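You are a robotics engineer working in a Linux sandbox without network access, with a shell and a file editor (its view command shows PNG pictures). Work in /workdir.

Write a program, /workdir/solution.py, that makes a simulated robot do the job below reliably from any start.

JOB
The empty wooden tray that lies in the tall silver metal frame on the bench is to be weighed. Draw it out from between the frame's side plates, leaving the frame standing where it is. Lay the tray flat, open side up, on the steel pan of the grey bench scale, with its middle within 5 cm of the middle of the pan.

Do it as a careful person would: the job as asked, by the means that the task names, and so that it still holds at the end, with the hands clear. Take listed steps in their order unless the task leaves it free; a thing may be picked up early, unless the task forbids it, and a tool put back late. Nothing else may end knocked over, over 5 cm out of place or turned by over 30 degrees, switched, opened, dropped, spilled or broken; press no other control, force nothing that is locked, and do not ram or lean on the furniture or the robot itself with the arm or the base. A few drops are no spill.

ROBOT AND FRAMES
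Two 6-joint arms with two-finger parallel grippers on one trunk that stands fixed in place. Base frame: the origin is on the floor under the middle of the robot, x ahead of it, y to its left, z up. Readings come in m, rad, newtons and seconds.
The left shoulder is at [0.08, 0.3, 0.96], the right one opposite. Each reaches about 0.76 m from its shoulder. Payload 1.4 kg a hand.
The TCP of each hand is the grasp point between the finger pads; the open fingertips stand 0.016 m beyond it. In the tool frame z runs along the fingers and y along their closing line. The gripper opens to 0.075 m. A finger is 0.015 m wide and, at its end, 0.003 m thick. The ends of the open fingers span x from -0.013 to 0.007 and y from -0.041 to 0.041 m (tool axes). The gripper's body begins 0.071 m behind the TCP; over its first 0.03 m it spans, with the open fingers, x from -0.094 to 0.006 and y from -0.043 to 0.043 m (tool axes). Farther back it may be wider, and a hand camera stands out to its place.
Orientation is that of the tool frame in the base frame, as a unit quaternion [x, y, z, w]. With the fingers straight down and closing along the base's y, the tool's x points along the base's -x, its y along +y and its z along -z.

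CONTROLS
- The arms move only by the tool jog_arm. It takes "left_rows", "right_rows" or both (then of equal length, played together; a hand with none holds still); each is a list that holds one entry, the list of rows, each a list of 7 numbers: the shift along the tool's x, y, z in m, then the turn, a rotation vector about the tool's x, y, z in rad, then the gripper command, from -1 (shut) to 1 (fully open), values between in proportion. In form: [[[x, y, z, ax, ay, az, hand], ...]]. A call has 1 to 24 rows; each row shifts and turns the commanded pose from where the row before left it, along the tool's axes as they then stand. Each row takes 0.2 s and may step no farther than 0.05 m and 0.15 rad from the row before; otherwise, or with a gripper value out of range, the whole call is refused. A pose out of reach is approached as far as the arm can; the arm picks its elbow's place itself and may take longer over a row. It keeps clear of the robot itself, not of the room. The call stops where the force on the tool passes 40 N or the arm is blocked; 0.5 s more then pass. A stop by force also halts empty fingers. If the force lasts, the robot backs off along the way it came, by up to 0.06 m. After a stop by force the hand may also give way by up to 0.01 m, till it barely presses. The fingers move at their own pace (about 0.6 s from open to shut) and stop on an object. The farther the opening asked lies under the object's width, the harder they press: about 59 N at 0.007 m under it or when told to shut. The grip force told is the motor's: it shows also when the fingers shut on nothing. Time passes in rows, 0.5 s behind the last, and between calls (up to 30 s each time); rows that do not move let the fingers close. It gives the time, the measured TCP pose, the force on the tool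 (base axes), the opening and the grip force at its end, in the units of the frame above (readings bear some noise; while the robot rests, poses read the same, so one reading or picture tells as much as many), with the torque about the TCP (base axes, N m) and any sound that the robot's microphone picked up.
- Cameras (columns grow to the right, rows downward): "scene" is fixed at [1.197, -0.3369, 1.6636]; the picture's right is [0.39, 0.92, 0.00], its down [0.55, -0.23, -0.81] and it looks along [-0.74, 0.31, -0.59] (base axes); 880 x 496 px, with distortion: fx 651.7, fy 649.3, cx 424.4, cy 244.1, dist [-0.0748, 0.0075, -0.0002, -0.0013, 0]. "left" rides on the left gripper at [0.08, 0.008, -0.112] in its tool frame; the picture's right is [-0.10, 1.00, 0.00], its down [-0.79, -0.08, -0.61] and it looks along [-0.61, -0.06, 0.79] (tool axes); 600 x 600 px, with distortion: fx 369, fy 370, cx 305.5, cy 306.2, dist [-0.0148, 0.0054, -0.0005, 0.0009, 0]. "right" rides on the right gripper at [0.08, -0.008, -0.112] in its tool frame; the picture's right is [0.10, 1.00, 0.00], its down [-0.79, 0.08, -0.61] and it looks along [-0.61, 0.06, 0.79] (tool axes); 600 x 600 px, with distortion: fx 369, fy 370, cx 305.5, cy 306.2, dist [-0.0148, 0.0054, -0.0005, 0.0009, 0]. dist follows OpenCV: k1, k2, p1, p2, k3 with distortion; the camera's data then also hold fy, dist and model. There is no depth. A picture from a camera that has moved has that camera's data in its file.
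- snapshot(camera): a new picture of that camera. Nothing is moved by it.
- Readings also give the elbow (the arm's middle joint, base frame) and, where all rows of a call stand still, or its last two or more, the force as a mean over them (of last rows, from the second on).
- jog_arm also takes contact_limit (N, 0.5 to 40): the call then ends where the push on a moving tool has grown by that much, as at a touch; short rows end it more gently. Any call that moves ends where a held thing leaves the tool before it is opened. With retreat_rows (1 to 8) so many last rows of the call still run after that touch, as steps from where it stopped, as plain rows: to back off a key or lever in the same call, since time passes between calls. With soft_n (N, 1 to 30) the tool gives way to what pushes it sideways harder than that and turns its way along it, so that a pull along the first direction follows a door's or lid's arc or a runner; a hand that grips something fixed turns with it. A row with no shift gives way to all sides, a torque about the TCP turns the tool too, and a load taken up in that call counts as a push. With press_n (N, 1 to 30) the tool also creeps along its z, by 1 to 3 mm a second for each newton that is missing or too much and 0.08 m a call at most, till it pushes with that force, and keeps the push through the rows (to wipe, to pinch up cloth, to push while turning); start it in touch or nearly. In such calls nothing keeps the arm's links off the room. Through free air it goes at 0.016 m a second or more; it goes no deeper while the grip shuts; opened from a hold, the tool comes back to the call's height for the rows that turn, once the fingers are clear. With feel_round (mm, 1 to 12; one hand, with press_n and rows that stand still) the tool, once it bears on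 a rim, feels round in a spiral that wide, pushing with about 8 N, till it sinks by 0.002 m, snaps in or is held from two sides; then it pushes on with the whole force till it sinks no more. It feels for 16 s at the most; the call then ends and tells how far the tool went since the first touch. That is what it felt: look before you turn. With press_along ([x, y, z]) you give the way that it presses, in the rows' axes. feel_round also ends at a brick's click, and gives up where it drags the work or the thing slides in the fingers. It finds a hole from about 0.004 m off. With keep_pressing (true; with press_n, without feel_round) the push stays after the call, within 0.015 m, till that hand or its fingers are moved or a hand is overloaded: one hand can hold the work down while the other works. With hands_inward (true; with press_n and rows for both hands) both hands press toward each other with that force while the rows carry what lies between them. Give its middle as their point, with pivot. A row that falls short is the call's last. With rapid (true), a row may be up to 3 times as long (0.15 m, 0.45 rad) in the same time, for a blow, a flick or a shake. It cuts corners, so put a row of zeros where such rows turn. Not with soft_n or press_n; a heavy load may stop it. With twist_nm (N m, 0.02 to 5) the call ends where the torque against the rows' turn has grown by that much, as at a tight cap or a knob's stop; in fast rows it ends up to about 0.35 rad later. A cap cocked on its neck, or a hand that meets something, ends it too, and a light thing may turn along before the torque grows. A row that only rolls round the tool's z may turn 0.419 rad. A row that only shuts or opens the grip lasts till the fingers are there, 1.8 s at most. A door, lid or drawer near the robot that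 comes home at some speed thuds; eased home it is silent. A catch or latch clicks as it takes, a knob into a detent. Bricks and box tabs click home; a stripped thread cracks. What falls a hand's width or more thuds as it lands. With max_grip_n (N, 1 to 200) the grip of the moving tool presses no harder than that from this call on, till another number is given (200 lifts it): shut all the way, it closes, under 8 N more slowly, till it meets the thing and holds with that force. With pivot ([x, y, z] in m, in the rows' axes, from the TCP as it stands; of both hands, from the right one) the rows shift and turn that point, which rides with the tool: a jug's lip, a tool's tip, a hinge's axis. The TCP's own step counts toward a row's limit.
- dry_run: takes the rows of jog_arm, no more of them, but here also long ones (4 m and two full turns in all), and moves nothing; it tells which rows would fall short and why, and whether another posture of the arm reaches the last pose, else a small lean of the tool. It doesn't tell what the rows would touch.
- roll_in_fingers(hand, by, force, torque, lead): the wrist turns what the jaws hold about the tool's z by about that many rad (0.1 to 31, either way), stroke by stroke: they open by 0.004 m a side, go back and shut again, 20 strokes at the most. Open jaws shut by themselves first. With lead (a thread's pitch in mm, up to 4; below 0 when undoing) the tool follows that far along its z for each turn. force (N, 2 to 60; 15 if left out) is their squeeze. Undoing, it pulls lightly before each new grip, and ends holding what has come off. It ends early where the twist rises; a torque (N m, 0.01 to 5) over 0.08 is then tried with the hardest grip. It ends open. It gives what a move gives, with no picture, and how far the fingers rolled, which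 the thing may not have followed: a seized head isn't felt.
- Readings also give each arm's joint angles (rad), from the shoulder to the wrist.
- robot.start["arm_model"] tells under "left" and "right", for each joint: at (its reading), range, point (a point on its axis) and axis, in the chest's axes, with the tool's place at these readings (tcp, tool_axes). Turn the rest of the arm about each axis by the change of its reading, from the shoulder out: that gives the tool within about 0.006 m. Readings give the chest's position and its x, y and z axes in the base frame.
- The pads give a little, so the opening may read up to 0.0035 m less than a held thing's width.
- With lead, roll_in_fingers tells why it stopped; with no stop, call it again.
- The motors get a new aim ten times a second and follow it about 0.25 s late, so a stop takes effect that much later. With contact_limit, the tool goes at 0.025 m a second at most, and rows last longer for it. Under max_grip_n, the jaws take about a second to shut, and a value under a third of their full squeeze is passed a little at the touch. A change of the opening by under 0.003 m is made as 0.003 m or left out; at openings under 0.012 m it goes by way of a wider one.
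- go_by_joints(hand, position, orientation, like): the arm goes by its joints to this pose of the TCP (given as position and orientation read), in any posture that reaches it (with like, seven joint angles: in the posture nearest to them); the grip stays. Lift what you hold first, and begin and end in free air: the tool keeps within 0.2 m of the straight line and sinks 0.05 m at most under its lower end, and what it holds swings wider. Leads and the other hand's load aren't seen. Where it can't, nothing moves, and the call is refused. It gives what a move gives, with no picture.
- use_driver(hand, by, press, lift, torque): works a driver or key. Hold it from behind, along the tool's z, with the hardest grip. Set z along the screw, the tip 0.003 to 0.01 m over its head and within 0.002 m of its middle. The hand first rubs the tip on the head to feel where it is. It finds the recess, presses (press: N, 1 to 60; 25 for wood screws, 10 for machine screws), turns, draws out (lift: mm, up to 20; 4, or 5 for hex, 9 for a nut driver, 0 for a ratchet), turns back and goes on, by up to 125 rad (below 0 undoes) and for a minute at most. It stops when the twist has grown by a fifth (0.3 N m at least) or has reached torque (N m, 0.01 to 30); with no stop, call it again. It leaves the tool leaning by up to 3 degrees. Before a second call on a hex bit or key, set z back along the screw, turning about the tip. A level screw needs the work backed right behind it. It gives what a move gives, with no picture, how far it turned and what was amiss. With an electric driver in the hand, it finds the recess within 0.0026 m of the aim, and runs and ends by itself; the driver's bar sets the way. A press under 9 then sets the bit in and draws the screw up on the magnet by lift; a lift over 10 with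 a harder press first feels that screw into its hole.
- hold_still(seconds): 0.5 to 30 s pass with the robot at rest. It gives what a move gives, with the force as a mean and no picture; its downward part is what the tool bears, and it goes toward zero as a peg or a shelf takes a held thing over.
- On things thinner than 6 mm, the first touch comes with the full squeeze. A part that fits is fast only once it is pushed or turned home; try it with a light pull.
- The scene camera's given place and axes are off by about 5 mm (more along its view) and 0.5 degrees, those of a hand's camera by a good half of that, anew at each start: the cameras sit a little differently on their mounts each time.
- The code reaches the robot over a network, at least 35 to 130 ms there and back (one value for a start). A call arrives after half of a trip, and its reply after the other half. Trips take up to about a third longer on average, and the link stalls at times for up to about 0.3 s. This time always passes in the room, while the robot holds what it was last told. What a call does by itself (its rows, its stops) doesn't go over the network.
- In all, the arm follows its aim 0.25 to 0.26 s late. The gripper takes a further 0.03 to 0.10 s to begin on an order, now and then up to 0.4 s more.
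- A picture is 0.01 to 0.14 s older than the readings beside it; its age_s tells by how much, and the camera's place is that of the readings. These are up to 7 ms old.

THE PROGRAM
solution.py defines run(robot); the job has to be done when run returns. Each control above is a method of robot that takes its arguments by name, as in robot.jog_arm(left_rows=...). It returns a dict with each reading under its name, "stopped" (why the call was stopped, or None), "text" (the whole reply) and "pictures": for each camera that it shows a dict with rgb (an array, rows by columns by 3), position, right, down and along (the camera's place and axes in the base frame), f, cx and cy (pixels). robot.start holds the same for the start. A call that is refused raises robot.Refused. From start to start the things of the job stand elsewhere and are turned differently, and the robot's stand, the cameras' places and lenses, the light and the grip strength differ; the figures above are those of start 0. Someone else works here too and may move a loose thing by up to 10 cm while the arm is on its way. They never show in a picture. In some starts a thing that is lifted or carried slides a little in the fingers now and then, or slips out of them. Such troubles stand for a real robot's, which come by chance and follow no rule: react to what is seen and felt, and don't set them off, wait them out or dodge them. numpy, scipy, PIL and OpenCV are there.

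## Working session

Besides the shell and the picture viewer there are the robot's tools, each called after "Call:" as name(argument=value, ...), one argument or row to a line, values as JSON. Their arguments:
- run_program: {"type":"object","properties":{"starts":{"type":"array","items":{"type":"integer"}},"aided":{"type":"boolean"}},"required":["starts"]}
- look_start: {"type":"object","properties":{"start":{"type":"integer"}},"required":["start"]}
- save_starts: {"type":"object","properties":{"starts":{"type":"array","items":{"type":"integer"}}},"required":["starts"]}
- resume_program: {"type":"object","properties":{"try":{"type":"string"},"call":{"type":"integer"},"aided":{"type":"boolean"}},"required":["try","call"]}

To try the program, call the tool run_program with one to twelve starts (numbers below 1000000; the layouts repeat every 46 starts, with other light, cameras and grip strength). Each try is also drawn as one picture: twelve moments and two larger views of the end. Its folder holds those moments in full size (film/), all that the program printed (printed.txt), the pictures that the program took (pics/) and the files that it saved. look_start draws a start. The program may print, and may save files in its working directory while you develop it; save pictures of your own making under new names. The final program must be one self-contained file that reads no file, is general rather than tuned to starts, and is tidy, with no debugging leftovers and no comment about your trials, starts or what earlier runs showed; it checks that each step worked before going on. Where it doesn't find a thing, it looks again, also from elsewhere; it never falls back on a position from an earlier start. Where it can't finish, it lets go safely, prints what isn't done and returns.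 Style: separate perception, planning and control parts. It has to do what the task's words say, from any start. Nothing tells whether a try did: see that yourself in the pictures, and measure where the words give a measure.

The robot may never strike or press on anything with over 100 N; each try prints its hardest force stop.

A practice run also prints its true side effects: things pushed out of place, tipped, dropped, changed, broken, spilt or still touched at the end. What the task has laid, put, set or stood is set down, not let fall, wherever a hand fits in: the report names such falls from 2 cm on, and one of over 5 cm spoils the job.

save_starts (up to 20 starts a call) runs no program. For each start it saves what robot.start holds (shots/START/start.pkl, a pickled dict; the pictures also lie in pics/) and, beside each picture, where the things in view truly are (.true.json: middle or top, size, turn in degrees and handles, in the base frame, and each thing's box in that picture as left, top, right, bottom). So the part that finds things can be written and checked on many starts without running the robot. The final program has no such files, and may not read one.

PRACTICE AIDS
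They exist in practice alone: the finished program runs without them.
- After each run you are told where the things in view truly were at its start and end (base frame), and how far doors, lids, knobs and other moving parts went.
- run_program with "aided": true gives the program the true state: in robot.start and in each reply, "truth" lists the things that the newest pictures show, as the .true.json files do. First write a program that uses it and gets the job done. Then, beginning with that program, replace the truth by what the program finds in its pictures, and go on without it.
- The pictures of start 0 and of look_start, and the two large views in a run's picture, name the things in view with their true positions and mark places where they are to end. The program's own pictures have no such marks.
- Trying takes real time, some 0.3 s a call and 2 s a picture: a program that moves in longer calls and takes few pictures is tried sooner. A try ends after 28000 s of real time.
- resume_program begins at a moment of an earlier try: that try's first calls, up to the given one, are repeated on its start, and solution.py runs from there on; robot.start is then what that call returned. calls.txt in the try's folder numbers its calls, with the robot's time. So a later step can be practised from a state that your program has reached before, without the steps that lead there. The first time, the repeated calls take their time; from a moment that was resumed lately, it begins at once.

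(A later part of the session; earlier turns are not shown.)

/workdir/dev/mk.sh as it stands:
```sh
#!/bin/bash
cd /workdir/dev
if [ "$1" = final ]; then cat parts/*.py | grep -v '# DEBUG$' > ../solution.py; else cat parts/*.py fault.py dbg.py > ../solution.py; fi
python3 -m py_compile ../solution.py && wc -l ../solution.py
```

View /tmp/v950.png

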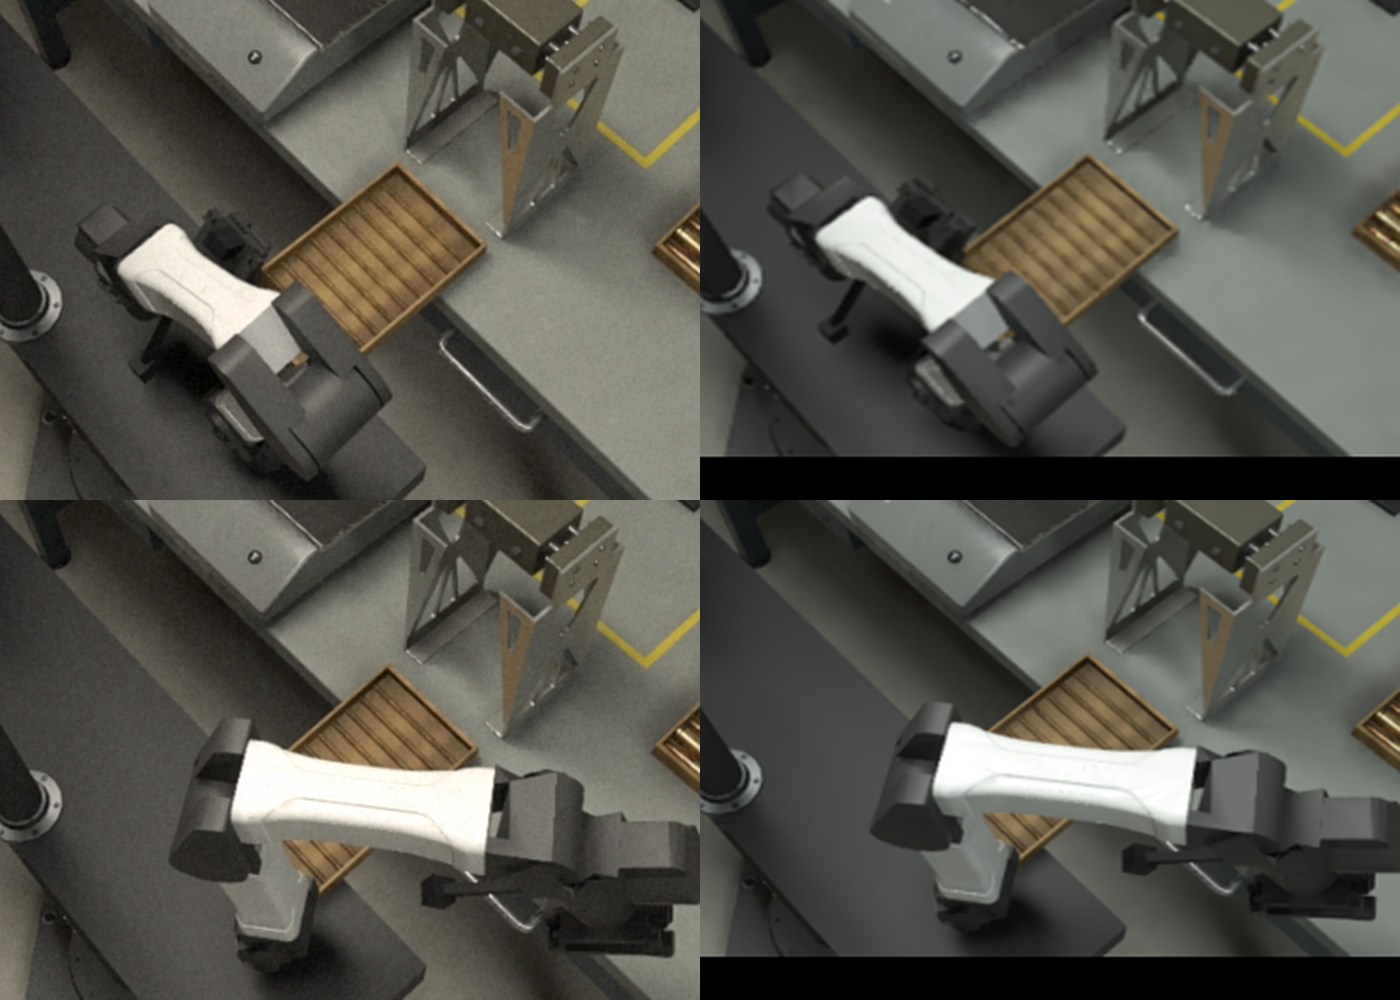

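View /workdir/runs/059_start943/film.png

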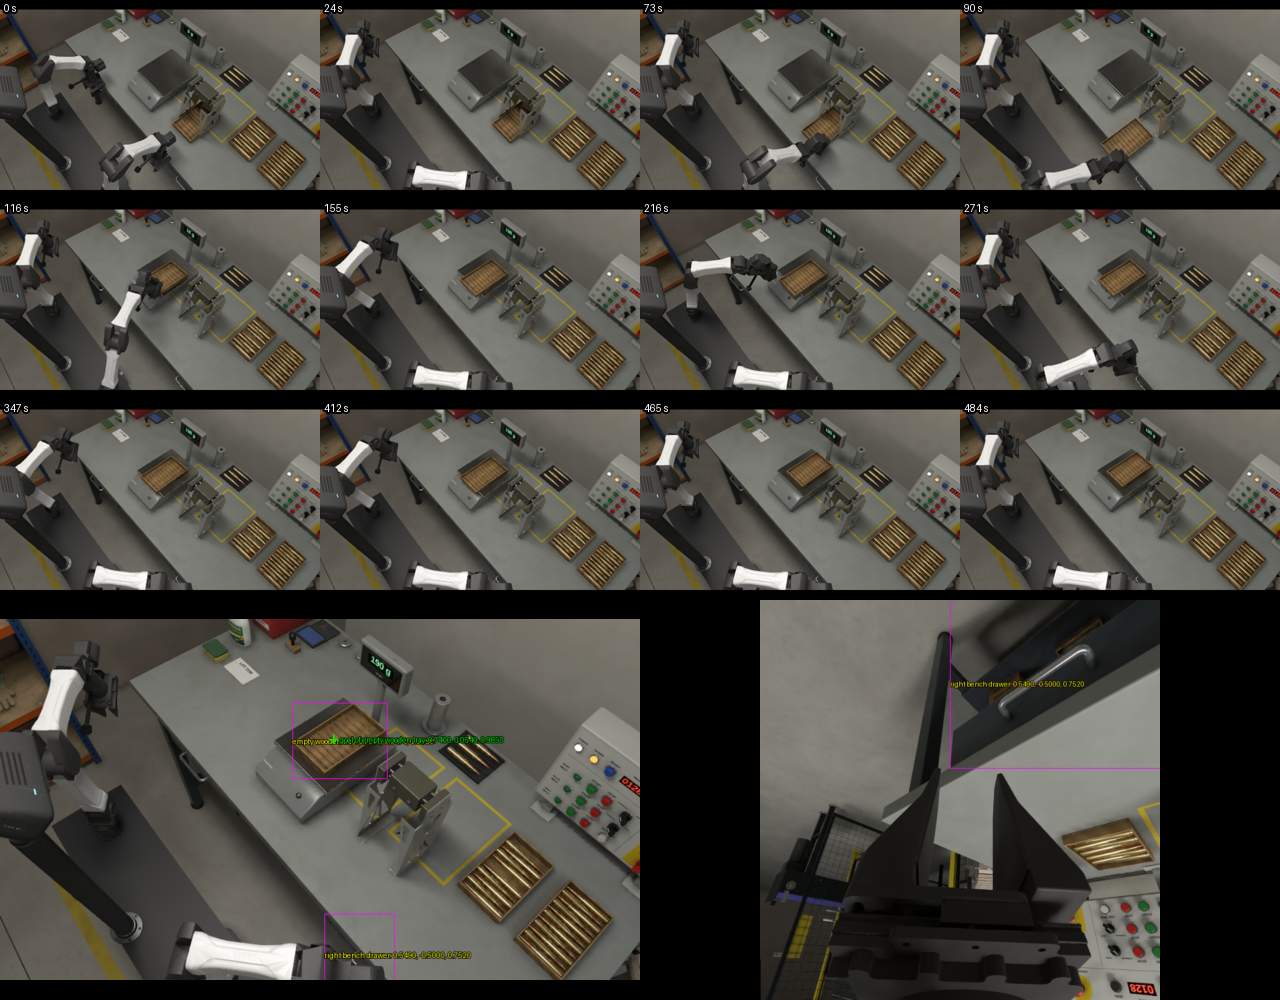

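View /workdir/runs/059_start955/film.png

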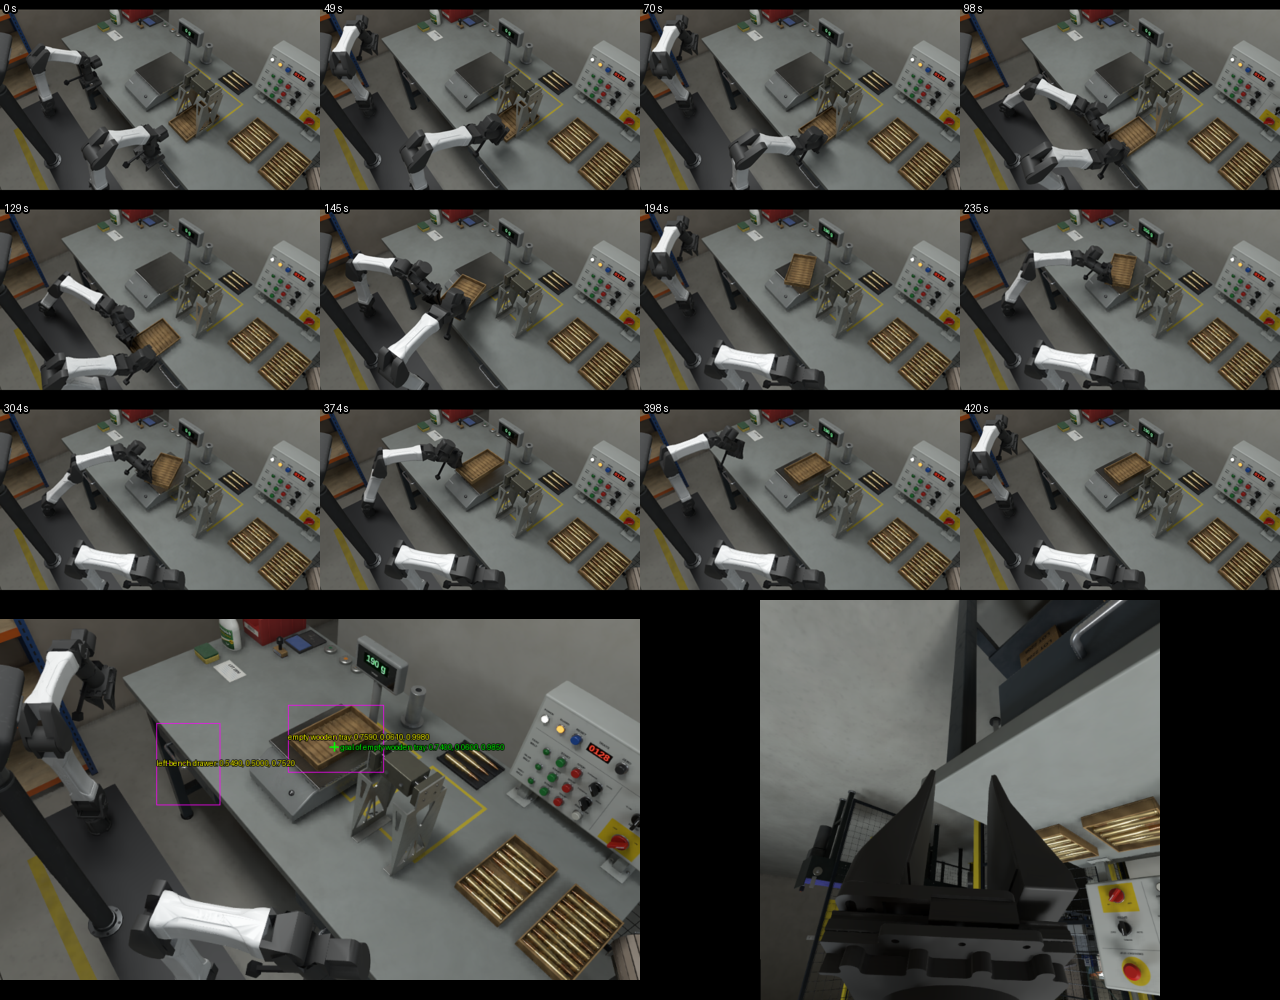

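```bash
cd /workdir/dev; cat dbg.py; cat fault.py; cat lib.py; cat t24.py; grep -n "DEBUG" parts/*.py
```

```text
import builtins as _b
np.set_printoptions(precision=4, suppress=True, linewidth=200)
_log = open('dbg.txt', 'w')
def print(*a):
    t = ' '.join(' '.join(map(str, a)).replace('array', '').split())
    _log.write(t + '\n'); _log.flush()
    if not (isinstance(a[0], str) and a[0][:1] in ' #'): _b.print(t)
class _Spy:
    def __init__(s, r):
        s.r = r; s.start = r.start; s.Refused = r.Refused; s.n = 0
        s.cmd = {h: pose(r.start[h + '_position'], Rotation.from_quat(r.start[h + '_orientation']).as_matrix()) for h in ('left', 'right')}
    def jog_arm(s, **k):
        r = s.r.jog_arm(**k); s.n += 1; out = []
        for h in ('left', 'right'):
            if h + '_rows' in k:
                t = pose(r[h + '_position'], Rotation.from_quat(r[h + '_orientation']).as_matrix())
                for row in k[h + '_rows'][0]: s.cmd[h] = s.cmd[h] @ pose(row[:3], turn(row[3:6]))
                if r['stopped']: s.cmd[h] = t
                lead = 'C' + str(np.r_[1e3 * (s.cmd[h] - t)[:3, 3], np.degrees(turn_vector(s.cmd[h][:3, :3] @ t[:3, :3].T))].round().astype(int))
                out += [f"{h[0]}{len(k[h + '_rows'][0])}", stance_of(t).round(3), lead, 'F', np.round(r[h + '_force']).astype(int), 'o', r[h + '_opening'], round(r[h + '_gripper_force'])]
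        print(f"#{s.n} t={r['time']}", *out, r['stopped'] or '', [l for l in r['text'].split('\n') if 'sound' in l or 'heard' in l or 'short' in l or 'clear of' in l] or '')
        return r
    def snapshot(s, **k):
        r = s.r.snapshot(**k); s.n += 1
        print(f"#{s.n} snap", k['camera'], *[f"{t['name'].split()[-1]} {t.get('centre', t.get('top'))} {t['yaw']} {t.get('tilt')}" for t in r.get('truth', []) if t['name'] in ('empty wooden tray',)])
        return r
    def __getattr__(s, n): return getattr(s.r, n)
_run = run
def run(robot):
    for t in robot.start.get('truth', []):
        if t['name'] == 'empty wooden tray':
            for k, f in globals().get('FAULTS', {}).items():
                if np.allclose(k, t['centre'][:2], atol=0.0012): FAULT.update(f)
    _run(_Spy(robot))

# ---- fault injection for practice
_check = Load.play
def _play(self, rows):
    _check(self, rows)
    f = FAULT.get('slip')
    if f and f['when'](self):
        del FAULT['slip']; side = f.get('side'); side = list(self.grips)[0] if side == 'ANY' else side; R = self.drive.robot
        print('INJECT', side, f.get('droop'))
        if side:
            hand = self.all_hands[side]; hand.set_fingers(HALF_OPEN); hand.step_to(shifted(hand.pose, (0, 0, 0.024)), SLOW); hand.set_fingers(SHUT)
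        if f.get('droop'):
            for other in self.grips:
                if other != side:
                    R.jog_arm(**{other + '_rows': [[[0, 0, 0, 0, 0, 0, -1]] * f['droop'][1]]}, max_grip_n=f['droop'][0])
                    self.drive.reading = R.jog_arm(**{other + '_rows': [[[0, 0, 0, 0, 0, 0, -1]] * 3]}, max_grip_n=200)
        self.check()
Load.play = _play
_find = Watch._find
def _blind(self, name, picture, others, widely):
    if name in FAULT.get('blind', ()) and picture.width > 700: return None
    return _find(self, name, picture, others, widely)
Watch._find = _blind
_take = Job.take
def _take2(self, hand, grip):
    if FAULT.get('second') and self.load.grips:
        FAULT['second'] -= 1
        self.travel(hand, way_in(self.layout.tray, grip)[0])
        raise Setback('INJECTED second hand fails')
    _take(self, hand, grip)
Job.take = _take2
_landing = Planner.landing
Planner.landing = lambda self, grips, layout: None if FAULT.get('no_landing') else _landing(self, grips, layout)
_lub = Load.lower_until_borne
def _lub2(self, depth):
    R = self.drive.robot; aided = 'truth' in R.start
    if aided: R.snapshot(camera='scene')
    _lub(self, depth)
    if aided: R.snapshot(camera='scene')
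Load.lower_until_borne = _lub2
FAULT = {}
import pickle,json,cv2,numpy as np
from scipy.spatial.transform import Rotation as Rot
def load(s): return pickle.load(open(f'/workdir/shots/{s}/start.pkl','rb'))
def truth(s):
    T={}
    for c in ['scene','left','right']:
        for t in json.load(open(f'/workdir/shots/{s}/pics/000_{c}.true.json'))['things']: T.setdefault(t['name'],t)
    tr=np.array(T['empty wooden tray']['centre'])
    pan=np.array(T['bench scale pan']['top']) if 'bench scale pan' in T else tr+[0.06,0.33,0.088]
    return tr,pan,T
def KR(p):
    K=np.array([[p['f'],0,p['cx']],[0,p.get('fy',p['f']),p['cy']],[0,0,1.]])
    return K,np.array([p['right'],p['down'],p['along']],float),np.array(p['position'],float),np.array(p.get('dist',[0]*5),float)
def proj(p,X):
    K,R,c,d=KR(p); Y=(np.atleast_2d(X)-c)@R.T
    return cv2.projectPoints(Y.reshape(-1,1,3),np.zeros(3),np.zeros(3),K,d)[0].reshape(-1,2)
def ray(p,uv):
    K,R,c,d=KR(p); n=cv2.undistortPoints(np.array(uv,float).reshape(-1,1,2),K,d).reshape(-1,2)
    v=np.c_[n,np.ones(len(n))]@R
    return c,v/np.linalg.norm(v,axis=1)[:,None]
def onz(p,uv,z):
    c,v=ray(p,uv); return c+v*((z-c[2])/v[:,2])[:,None]
def tri(obs):
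    A=np.zeros((3,3));b=np.zeros(3)
    for p,uv in obs:
        c,v=ray(p,uv);v=v[0];M=np.eye(3)-np.outer(v,v);A+=M;b+=M@c
    return np.linalg.solve(A,b)

class Arm:
    def __init__(s,start,hand):
        m=start['arm_model'][hand]; k=[0,1,3,4,5,6]
        s.at=np.array(m['at'])[k]; s.rng=np.array(m['range'])[k]
        c=np.array(start['chest position'])
        s.pt=np.array(m['point'])[k]+c; s.ax=np.array(m['axis'])[k]; s.ax/=np.linalg.norm(s.ax,axis=1)[:,None]
        s.tcp=np.array(m['tcp'])+c; s.R0=np.array(m['tool_axes']).T
    def fk(s,q):
        R=np.eye(3);t=np.zeros(3);pts=[];axs=[]
        for i in range(6):
            pts.append(R@s.pt[i]+t);axs.append(R@s.ax[i])
            Ri=cv2.Rodrigues(s.ax[i]*(q[i]-s.at[i]))[0]
            t=t+R@(s.pt[i]-Ri@s.pt[i]);R=R@Ri
        return R@s.tcp+t,R@s.R0,np.array(pts),np.array(axs)
    def ik(s,p,R,q=None,it=60):
        q=s.at.copy() if q is None else q.copy()
        for _ in range(it):
            P,Q,pts,axs=s.fk(q)
            e=np.r_[p-P,0.3*cv2.Rodrigues(R@Q.T)[0].ravel()]
            if np.linalg.norm(e)<1e-4: break
            J=np.r_[np.cross(axs,P-pts).T,0.3*axs.T]
            dq=J.T@np.linalg.solve(J@J.T+1e-4*np.eye(6),e)
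            dq*=min(1,0.4/max(abs(dq).max(),1e-9))
            q=np.clip(q+dq,s.rng[:,0],s.rng[:,1])
        return q,np.linalg.norm(e)
    def margin(s,q): return np.minimum(q-s.rng[:,0],s.rng[:,1]-q).min()
def rx(a): return Rot.from_rotvec([a,0,0]).as_matrix()
def ry(a): return Rot.from_rotvec([0,a,0]).as_matrix()
def rz(a): return Rot.from_rotvec([0,0,a]).as_matrix()
DOWN=np.diag([-1.,1,-1])

def getpic(run,name):
    p=json.load(open(f'/workdir/runs/{run}/pics/{name}.json')); p['rgb']=cv2.imread(f'/workdir/runs/{run}/pics/{name}.png')[:,:,::-1].copy(); return p
def boxedges(c,h):
    C=np.array([[x,y,z] for x in(-1,1) for y in(-1,1) for z in(-1,1)])
    return [(c+C[i]*h,c+C[j]*h) for i in range(8) for j in range(i) if (C[i]!=C[j]).sum()==1]
def draw(im,p,edges,col,k=1,o=(0,0)):
    for a,b in edges:
        u=(proj(p,np.linspace(a,b,8))+0.5-o)*k-0.5
        cv2.polylines(im,[np.round(u*16).astype(np.int32)],False,col,1,cv2.LINE_AA,4)
def onplane(p,uv,ax,val):
    c,v=ray(p,uv); return c+v*((val-c[ax])/v[:,ax])[:,None]
import sys,glob,time
import lib as L, numpy as np
np.set_printoptions(precision=3,suppress=True,linewidth=170)
g={}; exec('\n'.join(l for f in sorted(glob.glob('parts/*.py')) for l in open(f).read().split('\n') if not l.endswith('# DEBUG')),g); globals().update({k:v for k,v in g.items() if k[0]!='_'})
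for s in map(int,sys.argv[1:]):
    tr,pan,_=L.truth(s); out=f'{s} pan {pan[:2]}'; P=Planner(L.load(s))
    lay=Layout(pose([*tr[:2],.88]),pose(pan),pose(tr+[0,0,.0005]))
    for k in range(3):
        G=P.choose(lay)
        if G is None: out+=' | NONE'; break
        down,leaving=P.landing(G,lay)
        out+=f' | {"".join(k[0] for k in G)} {(down[:2,3]-pan[:2])}'
        if leaving:
            G={k:v for k,v in G.items() if k not in leaving}; down,_=P.landing(G,lay); out+=f' {list(G)[0][0]} {down[:2,3]-pan[:2]}'
        out+=f' {[round(float(P.arms[k].reach((down@v)[None])[0]),3) for k,v in G.items()]}'
        lay=lay._replace(tray=down)
        if off_centre(lay)<WELL_CENTRED: break
    print(out,flush=True)
parts/b_perc.py:362:    print("   sight", round(found.share, 2), round(found.evidence), found.place[:3, 3].round(3), np.degrees(turn_vector(found.place[:3, :3] @ place[:3, :3].T)).round(1), ((found.place - place)[:3, 3] * 1e3).round(1))  # DEBUG
parts/b_perc.py:403:        print("   ", name, "moved by", None if place is None else ((place - self.places[name])[:3, 3] * 1e3).round(1))  # DEBUG
parts/b_perc.py:417:                print("   righted by", name, round(found.share, 2), round(found.evidence), np.round(gap_between(found.place, self.places[name]), 3))  # DEBUG
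parts/b_perc.py:470:                print("   tray fit", found.place[:3, 3].round(3), round(found.share, 2), round(found.evidence), round(wood_cover(picture, found.place, others), 2))  # DEBUG
parts/c_plan.py:460:                    print("   option", round(cost, 2), round(route.cost, 2), round(route.least, 3), [(side, stance_of(grip).round(2)) for side, grip in grips.items()], apply(inverse(layout.scale), spots.places[best][:3, 3]).round(3), round(yaw_of(spots.places[best]), 2))  # DEBUG
parts/d_ctrl.py:183:                print("   borne", ((heights[0] - np.array(heights)) * 1e3).round(1))  # DEBUG
parts/e_job.py:82:            print("   slid", self.load.hang[:3, 3].round(3), np.degrees(turn_vector(self.load.hang[:3, :3])).round(1))  # DEBUG
parts/e_job.py:99:            print("   route", round(route.least, 3))  # DEBUG
parts/e_job.py:166:        print("   plan", [(side, stance_of(grip).round(3)) for side, grip in grips.items()])  # DEBUG
parts/e_job.py:214:        print("   landing", place[:3, 3].round(3), round(yaw_of(place), 2), round(route.least, 3))  # DEBUG
parts/e_job.py:218:            print("   load", self.load.tray[:3, 3].round(3), np.degrees(turn_vector(self.load.tray[:3, :3])).round(1), "aim", waypoint[:3, 3].round(3))  # DEBUG
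parts/e_job.py:293:            print("   tray from pan", apply(inverse(self.layout.scale), self.layout.tray[:3, 3]).round(3))  # DEBUG
```

```bash
cd /workdir/dev; cp -r parts parts_v8; ./mk.sh
```

```text
1735 ../solution.py
```

Call:
run_program(
  starts=[943,950,955],
  aided=true,
)

```text
start 943: the program ran to its end; ended at 247 s after 107 calls; force stops 0; side effects: none; picture: runs/060_start943/film.png
truly, at the start (base frame, m): empty wooden tray middle [0.68, -0.276, 0.897], turned -90.0 degrees; bench scale pan top [0.74, 0.054, 0.985], turned -90.0 degrees; left bench drawer middle [0.549, 0.4, 0.752], slid to 0.0 (shut 0.0, open 0.36); right bench drawer middle [0.549, -0.5, 0.752], slid to 0.0 (shut 0.0, open 0.36); bench scale tare button middle [0.546, -0.006, 0.944], slid to -0.0 (shut 0.0, open 0.002); metal frame middle [0.68, -0.276, 1.045], turned -90.0 degrees
truly, at the end (base frame, m): empty wooden tray middle [0.74, 0.048, 0.998], turned -90.0 degrees; bench scale pan top [0.74, 0.054, 0.985], turned -90.0 degrees; right bench drawer middle [0.549, -0.5, 0.752], slid to 0.0 (shut 0.0, open 0.36)
truly, parts that move: left bench drawer slides from 0 (shut) to 360 (open) mm: 0 at the start, 0 to 0 on the way, 0 at the end; right bench drawer slides from 0 (shut) to 360 (open) mm: 0 at the start, 0 to 0 on the way, 0 at the end; bench scale tare button slides from 0 (shut) to 2 (open) mm: -0 at the start, -0 to -0 on the way, -0 at the end
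Done: the tray lies on the pan.

start 950: the program ran to its end; ended at 271 s after 117 calls; force stops 0; side effects: none; picture: runs/060_start950/film.png
truly, at the start (base frame, m): empty wooden tray middle [0.467, -0.23, 0.897], turned -90.0 degrees; bench scale pan top [0.527, 0.1, 0.985], turned -90.0 degrees; bench scale tare button middle [0.333, 0.04, 0.944], slid to -0.0 (shut 0.0, open 0.002); bench scale middle [0.507, 0.1, 1.06], turned -90.0 degrees; brass cartridge middle [0.529, -0.51, 0.893], turned 3.0 degrees; metal frame middle [0.467, -0.23, 1.045], turned -90.0 degrees; brass cartridge middle [0.551, -0.51, 0.893], turned 3.0 degrees; right bench drawer middle [0.449, -0.4, 0.752], slid to 0.0 (shut 0.0, open 0.36); brass cartridge middle [0.572, -0.51, 0.893], turned 3.0 degrees; left bench drawer middle [0.449, 0.5, 0.752], slid to 0.0 (shut 0.0, open 0.36); brass cartridge middle [0.594, -0.51, 0.893], turned 3.0 degrees; brass cartridge middle [0.615, -0.51, 0.893], turned 3.0 degrees; brass cartridge middle [0.551, -0.71, 0.893], turned 3.0 degrees; brass cartridge middle [0.529, -0.71, 0.893], turned 3.0 degrees; part-filled wooden tray middle [0.637, -0.51, 0.893], turned -90.0 degrees; brass cartridge middle [0.594, -0.71, 0.893], turned 3.0 degrees
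truly, at the end (base frame, m): empty wooden tray middle [0.537, 0.104, 0.998], turned -88.0 degrees; bench scale pan top [0.527, 0.1, 0.985], turned -90.0 degrees; brass cartridge middle [0.529, -0.51, 0.893], turned 3.0 degrees; brass cartridge middle [0.551, -0.51, 0.893], turned 3.0 degrees; brass cartridge middle [0.572, -0.51, 0.893], turned 3.0 degrees; left bench drawer middle [0.449, 0.5, 0.752], slid to 0.0 (shut 0.0, open 0.36); metal frame middle [0.467, -0.23, 1.045], turned -90.0 degrees; brass cartridge middle [0.551, -0.71, 0.893], turned 3.0 degrees; brass cartridge middle [0.529, -0.71, 0.893], turned 3.0 degrees; brass cartridge middle [0.594, -0.51, 0.893], turned 3.0 degrees; right bench drawer middle [0.449, -0.4, 0.752], slid to 0.0 (shut 0.0, open 0.36); brass cartridge middle [0.615, -0.51, 0.893], turned 3.0 degrees; brass cartridge middle [0.572, -0.71, 0.893], turned 3.0 degrees; brass cartridge middle [0.594, -0.71, 0.893], turned 3.0 degrees; part-filled wooden tray middle [0.637, -0.51, 0.893], turned -90.0 degrees
truly, parts that move: bench scale tare button slides from 0 (shut) to 2 (open) mm: -0 at the start, -0 to -0 on the way, -0 at the end; right bench drawer slides from 0 (shut) to 360 (open) mm: 0 at the start, 0 to 0 on the way, 0 at the end; left bench drawer slides from 0 (shut) to 360 (open) mm: 0 at the start, 0 to 0 on the way, 0 at the end
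Done: the tray lies on the pan.

start 955: the program ran to its end; ended at 430 s after 201 calls; force stops 0; side effects: none; picture: runs/060_start955/film.png
truly, at the start (base frame, m): empty wooden tray middle [0.68, -0.27, 0.897], turned -90.0 degrees; bench scale pan top [0.74, 0.06, 0.985], turned -90.0 degrees; right bench drawer middle [0.549, -0.4, 0.752], slid to 0.0 (shut 0.0, open 0.36); left bench drawer middle [0.549, 0.5, 0.752], slid to 0.0 (shut 0.0, open 0.36); bench scale tare button middle [0.546, 0.0, 0.944], slid to -0.0 (shut 0.0, open 0.002); metal frame middle [0.68, -0.27, 1.045], turned -90.0 degrees
truly, at the end (base frame, m): empty wooden tray middle [0.749, 0.063, 0.998], turned -90.0 degrees; bench scale pan top [0.74, 0.06, 0.985], turned -90.0 degrees; left bench drawer middle [0.549, 0.5, 0.752], slid to 0.0 (shut 0.0, open 0.36)
truly, parts that move: right bench drawer slides from 0 (shut) to 360 (open) mm: 0 at the start, 0 to 0 on the way, 0 at the end; left bench drawer slides from 0 (shut) to 360 (open) mm: 0 at the start, 0 to 0 on the way, 0 at the end; bench scale tare button slides from 0 (shut) to 2 (open) mm: -0 at the start, -0 to -0 on the way, -0 at the end
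Setback: the right hand slipped off the tray.
Setback: the tray slipped out of the fingers.
Setback: the tray slipped out of the fingers.
Done: the tray lies on the pan.
```

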